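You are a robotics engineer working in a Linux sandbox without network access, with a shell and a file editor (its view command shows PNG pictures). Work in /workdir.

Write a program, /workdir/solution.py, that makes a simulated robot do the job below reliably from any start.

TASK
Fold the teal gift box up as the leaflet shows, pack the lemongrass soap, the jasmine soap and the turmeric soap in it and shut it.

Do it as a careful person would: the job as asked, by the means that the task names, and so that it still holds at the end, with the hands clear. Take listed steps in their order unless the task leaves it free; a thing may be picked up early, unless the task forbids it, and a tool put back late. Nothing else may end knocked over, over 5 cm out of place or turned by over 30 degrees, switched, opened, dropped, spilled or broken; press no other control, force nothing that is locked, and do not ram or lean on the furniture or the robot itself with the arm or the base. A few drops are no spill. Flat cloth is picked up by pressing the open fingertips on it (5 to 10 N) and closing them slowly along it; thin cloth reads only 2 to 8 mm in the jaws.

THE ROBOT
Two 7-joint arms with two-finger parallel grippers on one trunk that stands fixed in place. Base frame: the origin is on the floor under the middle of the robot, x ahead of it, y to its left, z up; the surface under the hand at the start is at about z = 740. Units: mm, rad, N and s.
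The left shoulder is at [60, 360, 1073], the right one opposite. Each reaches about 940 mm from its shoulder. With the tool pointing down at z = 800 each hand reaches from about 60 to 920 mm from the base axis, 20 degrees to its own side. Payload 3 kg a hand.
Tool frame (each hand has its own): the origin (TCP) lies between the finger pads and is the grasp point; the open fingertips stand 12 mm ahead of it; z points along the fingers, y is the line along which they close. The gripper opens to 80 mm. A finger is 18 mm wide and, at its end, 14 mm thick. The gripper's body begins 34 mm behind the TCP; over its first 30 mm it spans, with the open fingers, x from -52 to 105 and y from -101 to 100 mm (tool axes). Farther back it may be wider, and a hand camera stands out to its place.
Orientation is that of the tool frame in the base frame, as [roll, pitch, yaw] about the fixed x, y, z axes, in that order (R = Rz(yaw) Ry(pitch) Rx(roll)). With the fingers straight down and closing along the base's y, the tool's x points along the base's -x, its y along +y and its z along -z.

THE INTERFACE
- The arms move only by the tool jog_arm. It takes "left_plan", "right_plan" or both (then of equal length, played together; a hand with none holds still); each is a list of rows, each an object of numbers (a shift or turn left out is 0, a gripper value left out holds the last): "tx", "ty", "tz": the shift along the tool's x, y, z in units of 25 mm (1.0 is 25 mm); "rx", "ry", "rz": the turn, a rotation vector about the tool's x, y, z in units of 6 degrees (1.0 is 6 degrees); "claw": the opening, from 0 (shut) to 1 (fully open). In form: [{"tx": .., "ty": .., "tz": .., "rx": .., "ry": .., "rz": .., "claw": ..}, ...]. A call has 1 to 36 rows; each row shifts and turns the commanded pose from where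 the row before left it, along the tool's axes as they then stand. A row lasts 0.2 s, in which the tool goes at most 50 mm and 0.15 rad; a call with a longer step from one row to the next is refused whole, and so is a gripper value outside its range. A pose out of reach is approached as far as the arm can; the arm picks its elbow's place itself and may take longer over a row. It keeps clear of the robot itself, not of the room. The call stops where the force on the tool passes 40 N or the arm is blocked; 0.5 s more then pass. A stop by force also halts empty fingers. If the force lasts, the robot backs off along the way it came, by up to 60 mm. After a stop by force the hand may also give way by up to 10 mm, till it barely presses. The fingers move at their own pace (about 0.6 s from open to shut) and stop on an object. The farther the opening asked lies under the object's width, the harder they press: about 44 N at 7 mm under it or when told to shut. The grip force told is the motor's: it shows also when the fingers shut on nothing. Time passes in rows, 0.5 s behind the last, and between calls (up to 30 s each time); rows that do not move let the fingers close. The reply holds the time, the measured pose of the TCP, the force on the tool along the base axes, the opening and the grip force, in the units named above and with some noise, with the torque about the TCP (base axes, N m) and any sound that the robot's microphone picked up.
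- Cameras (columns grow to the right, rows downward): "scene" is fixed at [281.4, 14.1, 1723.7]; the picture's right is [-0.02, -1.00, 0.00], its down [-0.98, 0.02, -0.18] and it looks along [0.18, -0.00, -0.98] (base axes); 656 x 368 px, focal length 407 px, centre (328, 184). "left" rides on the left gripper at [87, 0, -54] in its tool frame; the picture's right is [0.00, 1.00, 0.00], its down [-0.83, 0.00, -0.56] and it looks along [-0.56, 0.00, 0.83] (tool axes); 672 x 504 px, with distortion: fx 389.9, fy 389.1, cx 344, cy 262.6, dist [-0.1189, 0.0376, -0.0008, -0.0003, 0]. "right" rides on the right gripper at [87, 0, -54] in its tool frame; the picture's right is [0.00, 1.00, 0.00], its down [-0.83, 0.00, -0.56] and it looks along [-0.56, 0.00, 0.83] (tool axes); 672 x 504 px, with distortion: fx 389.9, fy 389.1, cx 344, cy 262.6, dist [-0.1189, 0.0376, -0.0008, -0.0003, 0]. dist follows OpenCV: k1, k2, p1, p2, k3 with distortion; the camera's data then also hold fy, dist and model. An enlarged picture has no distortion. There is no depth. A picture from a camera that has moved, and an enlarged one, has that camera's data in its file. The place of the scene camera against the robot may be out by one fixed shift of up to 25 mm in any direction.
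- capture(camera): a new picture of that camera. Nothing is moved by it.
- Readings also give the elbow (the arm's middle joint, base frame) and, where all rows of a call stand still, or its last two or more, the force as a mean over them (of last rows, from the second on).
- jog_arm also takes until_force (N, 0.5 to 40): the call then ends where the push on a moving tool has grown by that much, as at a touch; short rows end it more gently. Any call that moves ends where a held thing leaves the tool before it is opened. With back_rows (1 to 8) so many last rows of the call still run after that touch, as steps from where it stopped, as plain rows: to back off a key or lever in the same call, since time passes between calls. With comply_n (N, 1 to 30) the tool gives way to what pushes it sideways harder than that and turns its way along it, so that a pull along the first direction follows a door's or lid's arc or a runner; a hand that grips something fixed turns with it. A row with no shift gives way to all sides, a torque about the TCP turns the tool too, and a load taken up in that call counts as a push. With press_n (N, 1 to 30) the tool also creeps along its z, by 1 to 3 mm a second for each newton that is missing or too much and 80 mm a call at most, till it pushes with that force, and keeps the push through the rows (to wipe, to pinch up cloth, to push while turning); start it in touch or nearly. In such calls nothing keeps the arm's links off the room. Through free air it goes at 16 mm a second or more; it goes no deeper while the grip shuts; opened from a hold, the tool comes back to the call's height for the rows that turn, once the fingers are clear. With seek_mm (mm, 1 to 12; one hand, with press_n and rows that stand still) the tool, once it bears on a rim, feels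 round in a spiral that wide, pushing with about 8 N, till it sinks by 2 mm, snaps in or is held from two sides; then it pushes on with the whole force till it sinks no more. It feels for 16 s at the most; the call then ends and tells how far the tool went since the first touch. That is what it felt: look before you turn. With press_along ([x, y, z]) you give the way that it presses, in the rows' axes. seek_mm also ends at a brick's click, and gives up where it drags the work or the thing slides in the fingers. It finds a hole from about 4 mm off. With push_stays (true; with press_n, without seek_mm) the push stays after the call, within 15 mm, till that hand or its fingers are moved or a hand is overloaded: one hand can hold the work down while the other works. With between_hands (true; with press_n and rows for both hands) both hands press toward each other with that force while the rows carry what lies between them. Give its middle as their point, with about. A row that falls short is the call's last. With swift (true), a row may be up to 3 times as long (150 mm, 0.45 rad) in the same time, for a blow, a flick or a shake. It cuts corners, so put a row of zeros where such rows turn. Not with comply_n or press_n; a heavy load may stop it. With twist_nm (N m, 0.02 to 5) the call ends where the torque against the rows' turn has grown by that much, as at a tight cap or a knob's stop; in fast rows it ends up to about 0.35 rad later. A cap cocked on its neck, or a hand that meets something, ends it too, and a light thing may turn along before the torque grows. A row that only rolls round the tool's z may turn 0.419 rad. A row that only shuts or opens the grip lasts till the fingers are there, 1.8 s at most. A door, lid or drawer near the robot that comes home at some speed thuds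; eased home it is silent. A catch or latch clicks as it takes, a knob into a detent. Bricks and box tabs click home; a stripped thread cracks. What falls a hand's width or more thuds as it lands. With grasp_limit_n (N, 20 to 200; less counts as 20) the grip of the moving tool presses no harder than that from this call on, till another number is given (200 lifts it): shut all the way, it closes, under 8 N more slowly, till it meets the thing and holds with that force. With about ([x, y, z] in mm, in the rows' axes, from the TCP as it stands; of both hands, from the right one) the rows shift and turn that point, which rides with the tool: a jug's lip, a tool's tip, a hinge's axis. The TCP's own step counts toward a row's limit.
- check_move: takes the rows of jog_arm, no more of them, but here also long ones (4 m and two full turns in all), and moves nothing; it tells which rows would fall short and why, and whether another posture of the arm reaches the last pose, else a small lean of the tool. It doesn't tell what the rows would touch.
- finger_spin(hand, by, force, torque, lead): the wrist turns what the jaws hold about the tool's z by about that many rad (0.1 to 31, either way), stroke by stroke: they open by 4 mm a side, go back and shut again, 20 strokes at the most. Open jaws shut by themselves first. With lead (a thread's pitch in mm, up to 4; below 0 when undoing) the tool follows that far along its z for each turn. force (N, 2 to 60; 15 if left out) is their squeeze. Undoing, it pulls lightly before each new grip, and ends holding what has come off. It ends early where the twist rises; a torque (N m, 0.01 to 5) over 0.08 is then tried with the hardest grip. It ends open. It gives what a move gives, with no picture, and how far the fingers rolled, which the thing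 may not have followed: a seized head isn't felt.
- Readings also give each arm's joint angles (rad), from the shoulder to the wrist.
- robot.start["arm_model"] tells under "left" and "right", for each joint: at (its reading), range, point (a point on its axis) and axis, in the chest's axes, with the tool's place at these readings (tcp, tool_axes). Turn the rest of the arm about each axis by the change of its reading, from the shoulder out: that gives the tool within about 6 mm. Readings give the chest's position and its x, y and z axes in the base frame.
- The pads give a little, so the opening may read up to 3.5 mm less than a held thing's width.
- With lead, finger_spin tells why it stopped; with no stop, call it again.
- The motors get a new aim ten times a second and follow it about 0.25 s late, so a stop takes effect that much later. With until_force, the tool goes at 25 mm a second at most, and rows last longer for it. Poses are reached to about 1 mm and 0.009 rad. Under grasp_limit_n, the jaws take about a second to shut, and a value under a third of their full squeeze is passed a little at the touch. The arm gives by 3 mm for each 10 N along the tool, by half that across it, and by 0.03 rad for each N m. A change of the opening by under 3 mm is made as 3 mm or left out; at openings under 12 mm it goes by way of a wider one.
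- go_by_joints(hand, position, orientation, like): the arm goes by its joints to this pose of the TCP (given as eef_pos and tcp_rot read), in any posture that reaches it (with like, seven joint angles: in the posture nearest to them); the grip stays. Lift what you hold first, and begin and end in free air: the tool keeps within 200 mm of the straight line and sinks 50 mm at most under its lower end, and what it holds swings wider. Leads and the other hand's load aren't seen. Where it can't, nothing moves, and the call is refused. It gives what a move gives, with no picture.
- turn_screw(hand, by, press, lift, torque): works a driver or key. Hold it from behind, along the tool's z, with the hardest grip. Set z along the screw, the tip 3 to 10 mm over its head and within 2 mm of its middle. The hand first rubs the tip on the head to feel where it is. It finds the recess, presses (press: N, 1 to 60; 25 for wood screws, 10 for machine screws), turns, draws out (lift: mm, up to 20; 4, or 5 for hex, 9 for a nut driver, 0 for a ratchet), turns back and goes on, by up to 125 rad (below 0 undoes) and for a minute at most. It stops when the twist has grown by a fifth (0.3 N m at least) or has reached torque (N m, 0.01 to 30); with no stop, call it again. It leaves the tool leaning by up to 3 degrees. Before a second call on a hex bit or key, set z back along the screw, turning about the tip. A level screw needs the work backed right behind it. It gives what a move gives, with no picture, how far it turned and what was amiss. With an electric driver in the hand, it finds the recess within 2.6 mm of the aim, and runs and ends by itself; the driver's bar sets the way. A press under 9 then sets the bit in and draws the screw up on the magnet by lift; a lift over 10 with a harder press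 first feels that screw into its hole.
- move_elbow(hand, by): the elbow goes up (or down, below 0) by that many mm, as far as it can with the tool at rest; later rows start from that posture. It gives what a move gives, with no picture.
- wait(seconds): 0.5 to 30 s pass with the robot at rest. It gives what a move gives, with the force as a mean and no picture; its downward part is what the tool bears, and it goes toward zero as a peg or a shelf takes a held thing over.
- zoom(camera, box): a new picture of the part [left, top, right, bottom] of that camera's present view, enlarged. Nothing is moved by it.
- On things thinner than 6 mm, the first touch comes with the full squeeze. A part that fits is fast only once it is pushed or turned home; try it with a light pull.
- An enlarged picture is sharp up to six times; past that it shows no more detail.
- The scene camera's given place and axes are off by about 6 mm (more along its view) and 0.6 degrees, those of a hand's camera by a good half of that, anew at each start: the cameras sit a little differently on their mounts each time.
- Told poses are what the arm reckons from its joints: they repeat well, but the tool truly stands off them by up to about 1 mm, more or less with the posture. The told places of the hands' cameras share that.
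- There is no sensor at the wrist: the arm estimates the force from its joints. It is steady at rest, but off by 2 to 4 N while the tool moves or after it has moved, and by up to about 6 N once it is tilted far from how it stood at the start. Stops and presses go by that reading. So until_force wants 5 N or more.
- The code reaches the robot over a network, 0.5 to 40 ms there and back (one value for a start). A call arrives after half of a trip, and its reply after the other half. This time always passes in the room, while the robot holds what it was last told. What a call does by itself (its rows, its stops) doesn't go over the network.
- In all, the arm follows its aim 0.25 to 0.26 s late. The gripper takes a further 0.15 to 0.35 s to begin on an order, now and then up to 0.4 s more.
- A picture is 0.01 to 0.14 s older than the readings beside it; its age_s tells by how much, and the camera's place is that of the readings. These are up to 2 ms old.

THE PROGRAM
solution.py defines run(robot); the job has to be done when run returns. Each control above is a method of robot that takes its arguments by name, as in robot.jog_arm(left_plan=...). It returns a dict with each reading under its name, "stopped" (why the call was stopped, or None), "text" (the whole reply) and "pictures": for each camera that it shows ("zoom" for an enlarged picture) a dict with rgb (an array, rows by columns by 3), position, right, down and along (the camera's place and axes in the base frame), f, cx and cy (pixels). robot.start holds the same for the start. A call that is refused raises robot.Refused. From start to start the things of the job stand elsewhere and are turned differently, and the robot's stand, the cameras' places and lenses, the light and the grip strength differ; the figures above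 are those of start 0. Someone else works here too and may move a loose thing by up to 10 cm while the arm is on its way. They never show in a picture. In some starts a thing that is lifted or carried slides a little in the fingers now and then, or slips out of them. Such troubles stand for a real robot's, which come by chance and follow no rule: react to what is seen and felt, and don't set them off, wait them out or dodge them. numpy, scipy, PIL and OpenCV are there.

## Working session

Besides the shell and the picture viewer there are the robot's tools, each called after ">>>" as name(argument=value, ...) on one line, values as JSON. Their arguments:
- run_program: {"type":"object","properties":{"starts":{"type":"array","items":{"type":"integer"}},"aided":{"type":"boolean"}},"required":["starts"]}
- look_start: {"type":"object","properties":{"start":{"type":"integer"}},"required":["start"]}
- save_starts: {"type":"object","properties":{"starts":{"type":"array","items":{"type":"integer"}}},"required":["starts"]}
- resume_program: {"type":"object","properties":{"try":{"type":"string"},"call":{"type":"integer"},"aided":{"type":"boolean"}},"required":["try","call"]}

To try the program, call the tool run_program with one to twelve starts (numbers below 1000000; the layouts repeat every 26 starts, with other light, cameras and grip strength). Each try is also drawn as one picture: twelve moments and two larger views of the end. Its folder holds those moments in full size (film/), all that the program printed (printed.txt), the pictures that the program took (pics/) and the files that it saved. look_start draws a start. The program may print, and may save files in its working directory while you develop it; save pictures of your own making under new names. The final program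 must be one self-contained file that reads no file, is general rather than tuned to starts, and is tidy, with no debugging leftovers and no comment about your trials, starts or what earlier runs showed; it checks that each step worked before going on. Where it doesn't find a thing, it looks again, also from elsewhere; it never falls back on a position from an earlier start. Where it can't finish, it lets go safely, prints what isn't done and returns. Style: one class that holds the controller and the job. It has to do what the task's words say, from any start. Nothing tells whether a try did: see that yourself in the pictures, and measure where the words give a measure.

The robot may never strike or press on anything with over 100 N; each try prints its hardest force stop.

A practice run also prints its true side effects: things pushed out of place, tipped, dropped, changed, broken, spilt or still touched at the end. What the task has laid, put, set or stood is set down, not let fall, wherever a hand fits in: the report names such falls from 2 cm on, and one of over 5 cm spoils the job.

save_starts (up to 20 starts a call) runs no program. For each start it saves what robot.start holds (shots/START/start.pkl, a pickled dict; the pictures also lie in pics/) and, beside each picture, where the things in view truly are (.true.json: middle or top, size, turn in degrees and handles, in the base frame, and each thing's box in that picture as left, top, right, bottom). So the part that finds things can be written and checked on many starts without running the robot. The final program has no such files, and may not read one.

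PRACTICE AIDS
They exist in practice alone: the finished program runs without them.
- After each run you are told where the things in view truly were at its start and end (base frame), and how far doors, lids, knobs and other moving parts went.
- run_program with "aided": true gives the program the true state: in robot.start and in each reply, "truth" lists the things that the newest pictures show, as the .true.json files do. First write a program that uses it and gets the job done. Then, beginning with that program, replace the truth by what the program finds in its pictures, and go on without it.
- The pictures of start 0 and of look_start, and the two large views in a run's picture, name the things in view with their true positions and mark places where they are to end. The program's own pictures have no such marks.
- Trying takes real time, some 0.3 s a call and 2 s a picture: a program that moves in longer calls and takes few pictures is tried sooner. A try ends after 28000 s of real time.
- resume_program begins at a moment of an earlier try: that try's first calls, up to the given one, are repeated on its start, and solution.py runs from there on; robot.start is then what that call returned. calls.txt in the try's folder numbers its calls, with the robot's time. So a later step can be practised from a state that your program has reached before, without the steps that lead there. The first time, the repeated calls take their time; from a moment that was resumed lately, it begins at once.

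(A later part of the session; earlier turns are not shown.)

>>> run_program(starts=[31,34,39,45], aided=true)

```text
start 31: the program ran to its end; ended at 1536 s after 697 calls; force stops 3, the hardest at 89 N; side effects: none; picture: runs/069_start31/film.png
truly, at the start (base frame, mm): teal gift box middle [438.0, -41.0, 741.0], turned 103.0 degrees; lemongrass soap middle [280.0, 259.0, 752.0], turned -59.0 degrees; teal gift box inside top [436.0, -41.0, 743.0], turned 103.0 degrees; jasmine soap middle [513.0, 263.0, 752.0], turned -29.0 degrees; turmeric soap middle [488.0, -206.0, 752.0], turned 71.0 degrees; teal gift box left front ear middle [545.0, -135.0, 741.0], turned to 0.0 degrees (shut 90.0, open 0.0); teal gift box left side middle [465.0, -154.0, 741.0], turned to 0.0 degrees (shut 90.0, open 0.0); teal gift box right front ear middle [492.0, 91.0, 741.0], turned to 0.0 degrees (shut 90.0, open 0.0); teal gift box wall top middle [539.0, -17.0, 741.0], turned to -0.0 degrees (shut 90.0, open 0.0); teal gift box left back ear middle [386.0, -172.0, 741.0], turned to 0.0 degrees (shut 90.0, open 0.0); teal gift box inner wall middle [561.0, -12.0, 741.0], turned to 0.0 degrees (shut 90.0, open 0.0); leaflet middle [777.0, 7.0, 873.0], turned -99.0 degrees; teal gift box front wall middle [517.0, -22.0, 741.0], turned to -0.0 degrees (shut 90.0, open 0.0); teal gift box right side middle [412.0, 72.0, 741.0], turned to 0.0 degrees (shut 90.0, open 0.0); teal gift box back wall middle [359.0, -59.0, 741.0], turned to -0.0 degrees (shut 90.0, open 0.0); teal gift box right back ear middle [333.0, 54.0, 741.0], turned to 0.0 degrees (shut 90.0, open 0.0)
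truly, at the end (base frame, mm): teal gift box middle [375.0, 381.0, 741.0], turned -90.0 degrees; lemongrass soap middle [392.0, 502.0, 752.0], turned -89.0 degrees; teal gift box inside top [377.0, 381.0, 743.0], turned -90.0 degrees; jasmine soap middle [495.0, 361.0, 752.0], turned -26.0 degrees; turmeric soap middle [491.0, -297.0, 752.0], turned 71.0 degrees; leaflet middle [789.0, 7.0, 873.0], turned -98.0 degrees; teal gift box lid flap middle [538.0, 382.0, 868.0], turned to 52.6 degrees (shut 90.0, open 0.0); teal gift box right lid wing middle [494.0, 290.0, 823.0], turned to 90.2 degrees (shut 90.0, open 0.0); teal gift box lid middle [502.0, 382.0, 812.0], turned to 0.2 degrees (shut 90.0, open 0.0)
truly, parts that move: teal gift box left front ear turns from 90 (shut) to 0 (open) degrees: 0 at the start, -42.8 to 145.3 on the way, 89.5 at the end; teal gift box left side turns from 90 (shut) to 0 (open) degrees: 0 at the start, 0 to 149.9 on the way, 89.9 at the end; teal gift box right front ear turns from 90 (shut) to 0 (open) degrees: 0 at the start, -46.7 to 145.4 on the way, 89.5 at the end; teal gift box wall top turns from 90 (shut) to 0 (open) degrees: -0 at the start, -0 to 98.5 on the way, 88.4 at the end; teal gift box left back ear turns from 90 (shut) to 0 (open) degrees: 0 at the start, -42.8 to 145.4 on the way, 86 at the end; teal gift box inner wall turns from 90 (shut) to 0 (open) degrees: 0 at the start, -1.2 to 110.6 on the way, 90.6 at the end; teal gift box front wall turns from 90 (shut) to 0 (open) degrees: -0 at the start, -0 to 90.7 on the way, 89.2 at the end; teal gift box right side turns from 90 (shut) to 0 (open) degrees: 0 at the start, 0 to 150.9 on the way, 90.2 at the end
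While arranging things: stopped in row 16 (left hand): the force on the tool passed its limit at 40 N (the readings are from after the stop); the commanded pose is now the measured one
Trying again: stopped in row 9 (left hand): the force on the tool passed its limit at 40 N (the readings are from after the stop); the commanded pose is now the measured one
Trying again: stopped in row 13 (right hand): the force on the tool changed by as much as was asked; the commanded pose now lies on the row's line, as far along as the tool got
Trying again: the lemongrass soap is not in the fingers
Trying again: a soap has slipped or met something
While arranging things: the box has moved
While arranging things: stopped in row 17 (left hand): the force on the tool passed its limit at 89 N (the readings are from after the stop); the commanded pose is now the measured one
While arranging things: a pose is out of reach
While arranging things: a pose is out of reach
Giving up: the box cannot be brought to where it is worked on. Not done: pack the lemongrass soap; pack the jasmine soap; pack the turmeric soap; shut the lid
697 calls LFE90 LS90 RFE90 WT88 LBE86 IW91 FW89 RS90 BW47 RBE86 LID0 RW90 FL53 LW94

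start 34: the program ran to its end; ended at 1207 s after 553 calls; force stops 0; side effects: none; picture: runs/069_start34/film.png
truly, at the start (base frame, mm): teal gift box middle [554.0, -82.0, 741.0], turned 123.0 degrees; lemongrass soap middle [549.0, 249.0, 752.0], turned 154.0 degrees; teal gift box inside top [552.0, -83.0, 743.0], turned 123.0 degrees; jasmine soap middle [368.0, 118.0, 752.0], turned 83.0 degrees; turmeric soap middle [680.0, -289.0, 752.0], turned 15.0 degrees; teal gift box left lid wing middle [477.0, -258.0, 741.0], turned to 0.0 degrees (shut 90.0, open 0.0); teal gift box left back ear middle [549.0, -223.0, 741.0], turned to 0.0 degrees (shut 90.0, open 0.0); teal gift box back wall middle [485.0, -126.0, 741.0], turned to -0.0 degrees (shut 90.0, open 0.0); teal gift box lid middle [421.0, -168.0, 741.0], turned to -0.0 degrees (shut 90.0, open 0.0); teal gift box left side middle [616.0, -180.0, 741.0], turned to 0.0 degrees (shut 90.0, open 0.0); teal gift box lid flap middle [361.0, -206.0, 741.0], turned to 0.0 degrees (shut 90.0, open 0.0); teal gift box right lid wing middle [362.0, -80.0, 741.0], turned to 0.0 degrees (shut 90.0, open 0.0); teal gift box right back ear middle [423.0, -29.0, 741.0], turned to 0.0 degrees (shut 90.0, open 0.0); teal gift box left front ear middle [686.0, -135.0, 741.0], turned to 0.0 degrees (shut 90.0, open 0.0); teal gift box front wall middle [622.0, -38.0, 741.0], turned to -0.0 degrees (shut 90.0, open 0.0); teal gift box right side middle [491.0, 15.0, 741.0], turned to 0.0 degrees (shut 90.0, open 0.0)
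truly, at the end (base frame, mm): teal gift box middle [439.0, 1.0, 741.0], turned -94.0 degrees; teal gift box inside top [441.0, 1.0, 743.0], turned -94.0 degrees; teal gift box left lid wing middle [450.0, 92.0, 764.0], turned to 92.7 degrees (shut 90.0, open 0.0); teal gift box right lid wing middle [438.0, -91.0, 764.0], turned to 90.9 degrees (shut 90.0, open 0.0); teal gift box left side middle [445.0, 98.0, 761.0], turned to 89.4 degrees (shut 90.0, open 0.0); teal gift box right side middle [433.0, -95.0, 761.0], turned to 89.4 degrees (shut 90.0, open 0.0); teal gift box left back ear middle [502.0, 72.0, 761.0], turned to 89.4 degrees (shut 90.0, open 0.0); teal gift box lid middle [446.0, 1.0, 779.0], turned to 95.0 degrees (shut 90.0, open 0.0); teal gift box back wall middle [502.0, -3.0, 761.0], turned to 86.9 degrees (shut 90.0, open 0.0); teal gift box wall top middle [381.0, 5.0, 781.0], turned to 85.2 degrees (shut 90.0, open 0.0); teal gift box lid flap middle [389.0, 5.0, 761.0], turned to 84.4 degrees (shut 90.0, open 0.0); teal gift box inner wall middle [384.0, 5.0, 762.0], turned to 93.8 degrees (shut 90.0, open 0.0); teal gift box front wall middle [377.0, 5.0, 761.0], turned to 89.2 degrees (shut 90.0, open 0.0); leaflet middle [876.0, -75.0, 873.0], turned -80.0 degrees
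truly, parts that move: teal gift box left lid wing turns from 90 (shut) to 0 (open) degrees: 0 at the start, 0 to 158 on the way, 92.7 at the end; teal gift box left back ear turns from 90 (shut) to 0 (open) degrees: 0 at the start, -33.4 to 145.1 on the way, 89.4 at the end; teal gift box back wall turns from 90 (shut) to 0 (open) degrees: -0 at the start, -0.1 to 90.6 on the way, 86.9 at the end; teal gift box lid turns from 90 (shut) to 0 (open) degrees: -0 at the start, -0.2 to 95 on the way, 95 at the end; teal gift box left side turns from 90 (shut) to 0 (open) degrees: 0 at the start, 0 to 147.7 on the way, 89.4 at the end; teal gift box lid flap turns from 90 (shut) to 0 (open) degrees: 0 at the start, 0 to 108.6 on the way, 84.4 at the end; teal gift box right lid wing turns from 90 (shut) to 0 (open) degrees: 0 at the start, 0 to 159.3 on the way, 90.9 at the end; teal gift box right back ear turns from 90 (shut) to 0 (open) degrees: 0 at the start, -38.6 to 144.9 on the way, 89.2 at the end
The box is folded, packed and shut.
553 calls LW93 LBE89 BW87 LID95 LS89 FL84 RW91 RBE89 LFE90 FW89 RS89 RFE90 WT85 IW94

start 39: the program ran to its end; ended at 1307 s after 596 calls; force stops 1, the hardest at 40 N; side effects: none; picture: runs/069_start39/film.png
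truly, at the start (base frame, mm): teal gift box middle [440.0, 145.0, 741.0], turned -76.0 degrees; lemongrass soap middle [572.0, 351.0, 752.0], turned -97.0 degrees; teal gift box inside top [441.0, 146.0, 743.0], turned -76.0 degrees; jasmine soap middle [361.0, 428.0, 752.0], turned 30.0 degrees; turmeric soap middle [552.0, -146.0, 752.0], turned -90.0 degrees; leaflet middle [802.0, 17.0, 873.0], turned -92.0 degrees; teal gift box right lid wing middle [620.0, 81.0, 741.0], turned to 0.0 degrees (shut 90.0, open 0.0); teal gift box right back ear middle [546.0, 52.0, 741.0], turned to 0.0 degrees (shut 90.0, open 0.0); teal gift box right side middle [468.0, 33.0, 741.0], turned to 0.0 degrees (shut 90.0, open 0.0); teal gift box lid middle [592.0, 183.0, 741.0], turned to -0.0 degrees (shut 90.0, open 0.0); teal gift box back wall middle [518.0, 165.0, 741.0], turned to -0.0 degrees (shut 90.0, open 0.0); teal gift box lid flap middle [662.0, 200.0, 741.0], turned to 0.0 degrees (shut 90.0, open 0.0); teal gift box right front ear middle [388.0, 13.0, 741.0], turned to 0.0 degrees (shut 90.0, open 0.0); teal gift box left back ear middle [490.0, 277.0, 741.0], turned to 0.0 degrees (shut 90.0, open 0.0); teal gift box left side middle [412.0, 258.0, 741.0], turned to 0.0 degrees (shut 90.0, open 0.0); teal gift box left lid wing middle [569.0, 287.0, 741.0], turned to 0.0 degrees (shut 90.0, open 0.0)
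truly, at the end (base frame, mm): teal gift box middle [390.0, 6.0, 741.0], turned -95.0 degrees; teal gift box inside top [391.0, 6.0, 743.0], turned -95.0 degrees; teal gift box left lid wing middle [403.0, 96.0, 765.0], turned to 93.6 degrees (shut 90.0, open 0.0); teal gift box left side middle [399.0, 102.0, 761.0], turned to 89.3 degrees (shut 90.0, open 0.0); teal gift box right lid wing middle [386.0, -86.0, 765.0], turned to 90.1 degrees (shut 90.0, open 0.0); teal gift box right side middle [381.0, -90.0, 761.0], turned to 89.3 degrees (shut 90.0, open 0.0); teal gift box right back ear middle [441.0, -73.0, 761.0], turned to 89.2 degrees (shut 90.0, open 0.0); teal gift box lid middle [397.0, 5.0, 779.0], turned to 94.6 degrees (shut 90.0, open 0.0); teal gift box wall top middle [331.0, 11.0, 781.0], turned to 88.8 degrees (shut 90.0, open 0.0); teal gift box back wall middle [452.0, 0.0, 761.0], turned to 86.9 degrees (shut 90.0, open 0.0); teal gift box lid flap middle [340.0, 11.0, 762.0], turned to 84.7 degrees (shut 90.0, open 0.0); teal gift box inner wall middle [335.0, 11.0, 762.0], turned to 90.2 degrees (shut 90.0, open 0.0); teal gift box front wall middle [328.0, 12.0, 761.0], turned to 89.2 degrees (shut 90.0, open 0.0); leaflet middle [823.0, 20.0, 873.0], turned -91.0 degrees
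truly, parts that move: teal gift box right lid wing turns from 90 (shut) to 0 (open) degrees: 0 at the start, 0 to 157.3 on the way, 90.1 at the end; teal gift box right back ear turns from 90 (shut) to 0 (open) degrees: 0 at the start, -38.5 to 146.1 on the way, 89.2 at the end; teal gift box right side turns from 90 (shut) to 0 (open) degrees: 0 at the start, 0 to 148.9 on the way, 89.3 at the end; teal gift box lid turns from 90 (shut) to 0 (open) degrees: -0 at the start, -1.5 to 94.6 on the way, 94.6 at the end; teal gift box back wall turns from 90 (shut) to 0 (open) degrees: -0 at the start, -0.1 to 90.6 on the way, 86.9 at the end; teal gift box lid flap turns from 90 (shut) to 0 (open) degrees: 0 at the start, 0 to 107.3 on the way, 84.7 at the end; teal gift box right front ear turns from 90 (shut) to 0 (open) degrees: 0 at the start, -38.5 to 145.3 on the way, 89.5 at the end; teal gift box left back ear turns from 90 (shut) to 0 (open) degrees: 0 at the start, -39.9 to 145.5 on the way, 89.2 at the end
Trying again: stopped in row 5 (right hand): the force on the tool passed its limit at 40 N (the readings are from after the stop); the commanded pose is now the measured one
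Trying again: stopped in row 8 (left hand): the force on the tool changed by as much as was asked; the commanded pose now lies on the row's line, as far along as the tool got
The box is folded, packed and shut.
595 calls RW90 RBE89 RS89 LID95 BW87 FL85 RFE90 LBE89 LS89 LW94 FW89 WT89 LFE90 IW90

start 45: the program ran to its end; ended at 1265 s after 590 calls; force stops 1, the hardest at 40 N; side effects: none; picture: runs/069_start45/film.png
truly, at the start (base frame, mm): teal gift box middle [417.0, -84.0, 741.0], turned -114.0 degrees; lemongrass soap middle [365.0, 200.0, 752.0], turned 61.0 degrees; teal gift box inside top [419.0, -85.0, 743.0], turned -114.0 degrees; jasmine soap middle [579.0, 105.0, 752.0], turned -97.0 degrees; turmeric soap middle [347.0, -315.0, 752.0], turned -15.0 degrees; teal gift box right lid wing middle [519.0, -246.0, 741.0], turned to 0.0 degrees (shut 90.0, open 0.0); teal gift box right back ear middle [443.0, -223.0, 741.0], turned to 0.0 degrees (shut 90.0, open 0.0); teal gift box lid flap middle [626.0, -178.0, 741.0], turned to 0.0 degrees (shut 90.0, open 0.0); teal gift box lid middle [561.0, -149.0, 741.0], turned to -0.0 degrees (shut 90.0, open 0.0); teal gift box left side middle [465.0, 22.0, 741.0], turned to 0.0 degrees (shut 90.0, open 0.0); leaflet middle [804.0, -170.0, 873.0], turned -92.0 degrees; teal gift box left front ear middle [390.0, 56.0, 741.0], turned to 0.0 degrees (shut 90.0, open 0.0); teal gift box left back ear middle [538.0, -11.0, 741.0], turned to 0.0 degrees (shut 90.0, open 0.0); teal gift box back wall middle [491.0, -117.0, 741.0], turned to -0.0 degrees (shut 90.0, open 0.0); teal gift box right side middle [369.0, -190.0, 741.0], turned to 0.0 degrees (shut 90.0, open 0.0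); teal gift box left lid wing middle [607.0, -53.0, 741.0], turned to 0.0 degrees (shut 90.0, open 0.0)
truly, at the end (base frame, mm): teal gift box middle [400.0, 2.0, 741.0], turned -94.0 degrees; teal gift box inside top [401.0, 2.0, 743.0], turned -94.0 degrees; teal gift box left lid wing middle [411.0, 92.0, 764.0], turned to 93.2 degrees (shut 90.0, open 0.0); teal gift box right lid wing middle [398.0, -90.0, 764.0], turned to 90.1 degrees (shut 90.0, open 0.0); teal gift box left side middle [406.0, 98.0, 761.0], turned to 89.6 degrees (shut 90.0, open 0.0); teal gift box right side middle [393.0, -95.0, 761.0], turned to 89.5 degrees (shut 90.0, open 0.0); teal gift box right back ear middle [453.0, -76.0, 761.0], turned to 89.3 degrees (shut 90.0, open 0.0); teal gift box lid middle [407.0, 1.0, 778.0], turned to 95.3 degrees (shut 90.0, open 0.0); teal gift box back wall middle [462.0, -3.0, 761.0], turned to 86.9 degrees (shut 90.0, open 0.0); teal gift box wall top middle [341.0, 6.0, 781.0], turned to 88.3 degrees (shut 90.0, open 0.0); teal gift box lid flap middle [350.0, 5.0, 761.0], turned to 84.1 degrees (shut 90.0, open 0.0); teal gift box inner wall middle [345.0, 5.0, 762.0], turned to 90.7 degrees (shut 90.0, open 0.0); teal gift box front wall middle [338.0, 6.0, 761.0], turned to 89.2 degrees (shut 90.0, open 0.0); leaflet middle [821.0, -169.0, 873.0], turned -94.0 degrees
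truly, parts that move: teal gift box right lid wing turns from 90 (shut) to 0 (open) degrees: 0 at the start, 0 to 158 on the way, 90.1 at the end; teal gift box right back ear turns from 90 (shut) to 0 (open) degrees: 0 at the start, -28 to 145.8 on the way, 89.3 at the end; teal gift box lid flap turns from 90 (shut) to 0 (open) degrees: 0 at the start, 0 to 111.9 on the way, 84.1 at the end; teal gift box lid turns from 90 (shut) to 0 (open) degrees: -0 at the start, -1 to 95.3 on the way, 95.3 at the end; teal gift box left side turns from 90 (shut) to 0 (open) degrees: 0 at the start, 0 to 149.6 on the way, 89.6 at the end; teal gift box left front ear turns from 90 (shut) to 0 (open) degrees: 0 at the start, -41.5 to 145.5 on the way, 89.5 at the end; teal gift box left back ear turns from 90 (shut) to 0 (open) degrees: 0 at the start, -41.4 to 145.1 on the way, 89.2 at the end; teal gift box back wall turns from 90 (shut) to 0 (open) degrees: -0 at the start, -0.1 to 90.6 on the way, 86.9 at the end
Trying again: stopped in row 5 (right hand): the force on the tool passed its limit at 40 N (the readings are from after the stop); the commanded pose is now the measured one
Trying again: stopped in row 8 (left hand): the force on the tool changed by as much as was asked; the commanded pose now lies on the row's line, as far along as the tool got
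The box is folded, packed and shut.
589 calls RW90 RBE89 FL84 LID95 LS90 LFE90 LBE89 BW87 RS90 LW93 FW89 WT88 IW91 RFE90
```

```bash
cd /workdir; awk '/=== 12/{p=1} p' runs/069_start31/log.txt | grep -v "stand_b\|set_elbow\|rise:" | cut -c1-200 | head -75
```

```text
=== 12 pack the lemongrass soap (call 515)
521 1193s grasp:748<place_soap:1101 L[28.9 125.1 270.0]a122 F[1 1 -1] w80/0 s-2y376 err[-0.1 -0.0 0.1] 
522 1195s approach:224<grasp:749 L[35.4 280.0 130.3]a122 F[2 2 0] w80/0 s2y367 err[-0.1 -0.0 0.1] 
523 1196s approach:229<grasp:749 L[35.5 280.1 100.2]a122 F[2 4 1] w80/0 s1y353 err[-0.1 -0.0 0.1] 
   soap lemongrass [524] True [391.4 281.0 31.9] err[-0.6 0.0 0.9] z12
525 1198s grasp:762<place_soap:1101 L[36.0 280.0 38.3]a122 F[2 2 -1] w80/0 s-1y321 err[-0.1 -0.0 0.1] 
526 1200s grasp:763<place_soap:1101 L[36.0 279.8 13.6]a122 F[2 3 2] w80/0 s-0y315 err[-0.1 -0.0 0.1] 
527 1202s grasp:764<place_soap:1101 L[36.0 279.9 13.7]a122 F[2 3 1] w0/23 s-0y315 err[-0.1 -0.0 0.1] 
528 1204s let_go:314<pack:1127 R[130.2 -260.2 420.0]a-90 F[1 -2 -2] w80/0 s2y380 err[-0.1 -0.0 0.1] 
529 1209s let_go:314<pack:1127 L[35.8 280.7 179.7]a122 F[2 1 0] w80/0 s4y389 err[-0.1 -0.0 0.1] 
   LET GO
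   fit [538, 539] True [(59, 60), (289, 290)] [354.5 1.3 -0.3] err[0.2 -0.1 0.0] sp[0.6 0.5] LBE81/86 RBE83/86 WT77/88 BW48/47
   soap lemongrass [538, 539] False 
   fit [544, 545, 547, 548] True [(29, 31), (239, 243)] [354.8 1.1 -0.2] err[0.4 -0.2 0.1] sp[0.3 0.6] LBE81/86 RBE83/86 WT77/88 BW48/47
   soap lemongrass [544, 545, 547, 548] True [386.3 342.8 31.3] err[-1.7 -0.2 0.3] z12
   soap jasmine [544, 545, 547, 548] True [489.7 361.1 61.0] err[-1.3 0.1 0.0] z12
   soap turmeric [544, 545, 547, 548] True [492.4 -296.7 161.5] err[1.4 0.3 0.5] z12
   fit [557, 558] True [(68, 71), (297, 298)] [354.5 1.3 -0.3] err[0.2 -0.0 0.0] sp[0.6 0.6] LBE81/86 WT76/88 BW48/47
564 1281s grasp:748<place_soap:1101 L[29.8 124.9 269.6]a121 F[2 3 -0] w80/0 s-2y376 err[0.2 -0.1 0.2] 
565 1283s approach:224<grasp:749 L[29.5 342.0 130.3]a121 F[2 1 -0] w80/0 s4y381 err[0.2 -0.1 0.2] 
566 1285s approach:229<grasp:749 L[29.6 342.1 99.9]a121 F[2 3 0] w80/0 s2y371 err[0.2 -0.1 0.2] 
   soap lemongrass [567] True [387.4 342.9 31.8] err[-0.6 -0.1 0.8] z12
568 1286s grasp:762<place_soap:1101 L[31.5 341.7 38.1]a122 F[2 2 2] w80/0 s-1y338 err[0.2 -0.1 0.2] 
569 1289s grasp:763<place_soap:1101 L[31.5 341.9 12.7]a122 F[4 2 -0] w80/0 s0y339 err[0.2 -0.1 0.2] 
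570 1291s grasp:764<place_soap:1101 L[31.4 342.0 12.7]a122 F[3 2 0] w68/30 s0y339 err[0.2 -0.1 0.2] 
571 1294s carry:771<place_soap:1111 L[20.4 170.3 61.0]a90 F[3 3 -2] w68/30 s-0y297 err[0.2 -0.1 0.2] 
   fit [572, 573] True [(3, 3), (87, 91)] [354.2 0.5 -0.3] err[-0.1 -0.9 0.2] sp[0.6 0.6] LBE81/86 WT76/88 BW49/47
574 1295s carry:771<place_soap:1113 L[7.6 87.2 60.4]a90 F[3 2 1] w17/0 s-0y266 err[-0.1 -0.9 0.2]  !! ['stopped in row 4 (left hand): the held thing left the tool; the commanded pose is now the measur
575 1297s let_go:314<pack:1127 R[130.2 -259.5 420.2]a-90 F[0 -3 -3] w80/0 s2y379 err[-0.1 -0.9 0.2] 
576 1302s let_go:314<pack:1127 L[7.1 87.3 179.0]a90 F[3 1 -0] w80/0 s0y344 err[-0.1 -0.9 0.2] 
   LET GO
   fit [585, 586] True [(62, 63), (291, 292)] [354.6 1.3 -0.3] err[0.2 0.0 -0.0] sp[0.6 0.7] LBE81/86 WT75/88 BW48/47
   CLUTTERED
   fit [591, 592, 594, 595] True [(30, 31), (247, 251)] [354.8 1.0 -0.2] err[0.5 -0.4 0.1] sp[0.2 0.3] LBE81/86 WT75/88 BW48/47
   soap lemongrass [591, 592, 594, 595] False 
   soap jasmine [591, 592, 594, 595] True [490.1 361.0 61.2] err[-0.9 -0.0 0.2] z12
   soap turmeric [591, 592, 594, 595] True [492.4 -296.9 162.2] err[1.4 0.1 1.2] z12
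   fit [597, 598, 600, 601] True [(53, 55), (524, 532)] [354.6 1.2 -0.2] err[0.3 -0.1 0.1] sp[-0.1 0.3] LBE81/86 WT73/88 BW48/47
   soap lemongrass [597, 598, 600, 601] True [368.7 129.1 -179.0] err[-0.3 -1.9 1.0] z12
   soap jasmine [597, 598, 600, 601] True [490.1 362.0 61.8] err[-0.9 1.0 0.8] z12
   soap turmeric [597, 598, 600, 601] True [492.3 -296.4 161.7] err[1.3 0.6 0.7] z12
603 1349s grasp:748<park:791 L[74.9 198.1 399.9]a1 F[2 2 -1] w80/0 s12y439 err[0.2 -0.1 0.1] 
604 1352s approach:224<grasp:749 L[14.0 126.7 130.2]a1 F[4 4 -0] w80/0 s1y335 err[0.3 -0.2 0.2] 
605 1353s approach:229<grasp:749 L[14.4 127.0 99.8]a1 F[2 2 -0] w80/0 s-0y308 err[0.3 -0.2 0.2] 
   soap lemongrass [606] True [367.6 131.7 -0.3] err[-1.4 0.7 -0.3] z12
607 1355s grasp:762<park:791 L[12.8 129.5 38.0]a-0 F[2 2 1] w80/0 s-2y253 err[0.3 -0.2 0.2] 
608 1358s grasp:763<park:791 L[13.1 129.2 6.3]a-0 F[3 2 -1] w80/0 s-2y234 err[0.3 -0.2 0.2] 
609 1363s grasp:764<park:791 L[13.2 129.3 6.3]a-0 F[3 2 -1] w46/30 s-2y233 err[0.2 -10.7 0.0] 
610 1366s carry:771<park:805 L[35.6 277.8 37.7]a-0 F[2 2 -2] w46/30 s-2y309 err[-22.1 -159.3 0.1] 
611 1369s lower:776<put:782 L[35.7 277.8 6.3]a-0 F[3 2 2] w46/30 s-0y302 err[-22.1 -159.3 0.1]  !! ["stopped in row 12 (left hand): the force on the tool changed by as much as was asked; the commanded
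612 1371s put:784<park:806 L[35.7 277.8 6.3]a-0 F[3 2 2] w80/0 s-0y302 err[-22.1 -159.3 0.1] 
   fit [623, 624] False [(2, 154), (15, 328)] [354.6 1.2 -0.2] err[-21.9 -159.3 0.2] sp[-0.1 0.3] LBE81/86 WT73/88 BW48/47
   fit [623, 624] True [(22, 22), (178, 179)] [377.5 159.8 -0.1] err[-0.2 -0.6 0.4] sp[0.6 0.3] WT72/88 BW48/47
   fit [629, 630, 632, 633] True [(28, 29), (285, 290)] [377.9 159.6 0.1] err[0.3 -0.7 0.4] sp[-0.2 0.1] LS93/90 WT72/88 BW48/47
   soap lemongrass [629, 630, 632, 633] True [389.5 279.6 1.3] err[-2.5 -0.4 1.3] z12
   soap jasmine [629, 630, 632, 633] True [489.6 361.2 61.4] err[-1.4 0.2 0.4] z12
   soap turmeric [629, 630, 632, 633] True [492.5 -296.5 161.9] err[1.5 0.5 0.9] z12
635 1419s grasp:748<park:791 L[171.8 40.2 400.4]a1 F[2 3 -3] w80/0 s2y356 err[0.3 -0.7 0.4] 
636 1422s approach:224<grasp:749 L[11.3 118.8 130.3]a1 F[3 2 1] w80/0 s3y377 err[0.3 -0.7 0.4] 
637 1423s approach:229<grasp:749 L[11.6 119.1 99.8]a1 F[3 1 -0] w80/0 s2y359 err[0.3 -0.7 0.4] 
   soap lemongrass [638] True [390.4 281.0 0.2] err[-1.6 1.0 0.2] z12
639 1425s grasp:762<park:791 L[12.4 120.3 38.1]a0 F[2 1 0] w80/0 s-2y313 err[0.3 -0.7 0.4] 
640 1427s grasp:763<park:791 L[13.3 120.3 6.4]a0 F[1 2 0] w80/0 s-0y306 err[0.3 -0.7 0.4] 
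641 1433s grasp:764<park:791 L[13.3 120.4 6.5]a0 F[1 2 -0] w46/31 s-0y306 err[-0.8 -1.7 -0.4] 
642 1436s carry:771<park:805 L[13.8 279.3 38.4]a0 F[2 1 -2] w46/30 s-1y378 err[-3.1 -161.0 -0.6] 
643 1440s lower:776<put:782 L[14.2 279.7 6.4]a0 F[4 2 3] w46/30 s-0y404 err[-1.6 -161.5 -0.0] BW53
644 1441s put:784<park:806 L[14.1 279.6 5.4]a0 F[4 2 1] w80/0 s-0y404 err[-1.1 -161.0 -0.6] BW50
647 1449s approach:224<drag_box:875 L[-57.2 -1.2 170.0]a90 F[3 2 -0] w26/0 s-25y285 err[-1.5 -161.0 -0.7] 
648 1450s approach:229<drag_box:875 L[-57.3 -0.6 89.9]a90 F[2 3 0] w26/0 s-8y285 err[-1.5 -161.0 -0.7] 
   fit [649, 650] False [(0, 60), (16, 204)] [377.9 159.6 0.1] err[-1.5 -161.0 -0.7] sp[-0.2 0.1] LS93/90 WT72/88 BW48/50
651 1453s let_go:314<settle:909 R[104.7 -419.8 420.0]a-90 F[1 0 -2] w80/0 s2y378 err[-1.5 -161.0 -0.7] 
652 1457s let_go:314<settle:909 L[-57.3 -0.9 179.7]a90 F[3 1 -2] w80/0 s-26y286 err[-1.5 -161.0 -0.7] 
   LET GO
   fit [656, 657, 659, 660] False [(1, 123), (37, 362)] [377.9 159.6 0.1] err[-1.7 -160.9 -0.7] sp[-0.2 0.1] LS93/90 WT72/88 BW48/50
   fit [656, 657, 659, 660] True [(24, 24), (237, 239)] [377.0 320.6 0.7] err[-0.4 0.1 -0.1] sp[-0.0 0.5] LS93/90 WT72/88 BW51/50
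```

```bash
cd /workdir; for s in 31 34 39 45; do echo "#### $s"; grep -n "passed its limit\|CLUTT\|REFUSED\|table" runs/069_start$s/log.txt | cut -c1-190 | head -9; done
```

```text
#### 31
5:   table edge 200.0 room 668.0 656.0 656.0
22:   table edge 192.0 room 672.0 656.0 656.0
87:97 184s slide_box:865<arrange:889 L[37.3 -82.9 5.3]a99 F[3 4 2] w12/1 s44y467 R[58.1 85.5 5.8]a-81 F[0 0 -1] w12/1 s41y442 err[14.2 21.5 -31.5]  !! ['stopped in row 16 (left hand): the fo
96:   table edge 196.0 room 668.0 656.0 656.0
301:310 681s fold_ear:995<crease:1078 R[-60.2 -55.1 22.2]a-86 F[0 -1 -1] w30/0 s48y438 err[-0.8 -0.8 0.1] RFE86 !! ['stopped in row 9 (left hand): the force on the tool passed its limit at 4
589:   CLUTTERED
681:677 1507s approach:224<grasp:749 L[483.2 -64.8 128.9]a123 F[3 3 -3] w80/0 s-22y301 err[2.0 -60.4 0.7]  !! ['stopped in row 17 (left hand): the force on the tool passed its limit at 89 N 
#### 34
5:   table edge 292.0 room 748.0 748.0 696.0
22:   table edge 292.0 room 752.0 752.0 696.0
#### 39
5:   table edge 240.0 room 712.0 708.0 708.0
22:   table edge 244.0 room 708.0 704.0 704.0
359:365 805s approach:229<lift_edge:939 R[263.0 -23.7 17.2]a-90 F[-0 -0 -1] w10/2 s47y364 err[-0.1 -1.0 -0.1]  !! ['stopped in row 5 (right hand): the force on the tool passed its limit at 4
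365:REFUSED go_by_joints set_elbow:274<stand_back:295 it found no way there; nothing moved
#### 45
4:   table edge 240.0 room 712.0 708.0 704.0
21:   table edge 244.0 room 716.0 712.0 704.0
29:   table edge 244.0 room 716.0 708.0 704.0
353:356 784s approach:229<lift_edge:939 R[263.7 -24.7 22.8]a-90 F[-2 -0 -2] w0/0 s46y362 err[0.4 -0.6 0.0]  !! ['stopped in row 5 (right hand): the force on the tool passed its limit at 40 N
359:REFUSED go_by_joints set_elbow:274<stand_back:295 it found no way there; nothing moved
```

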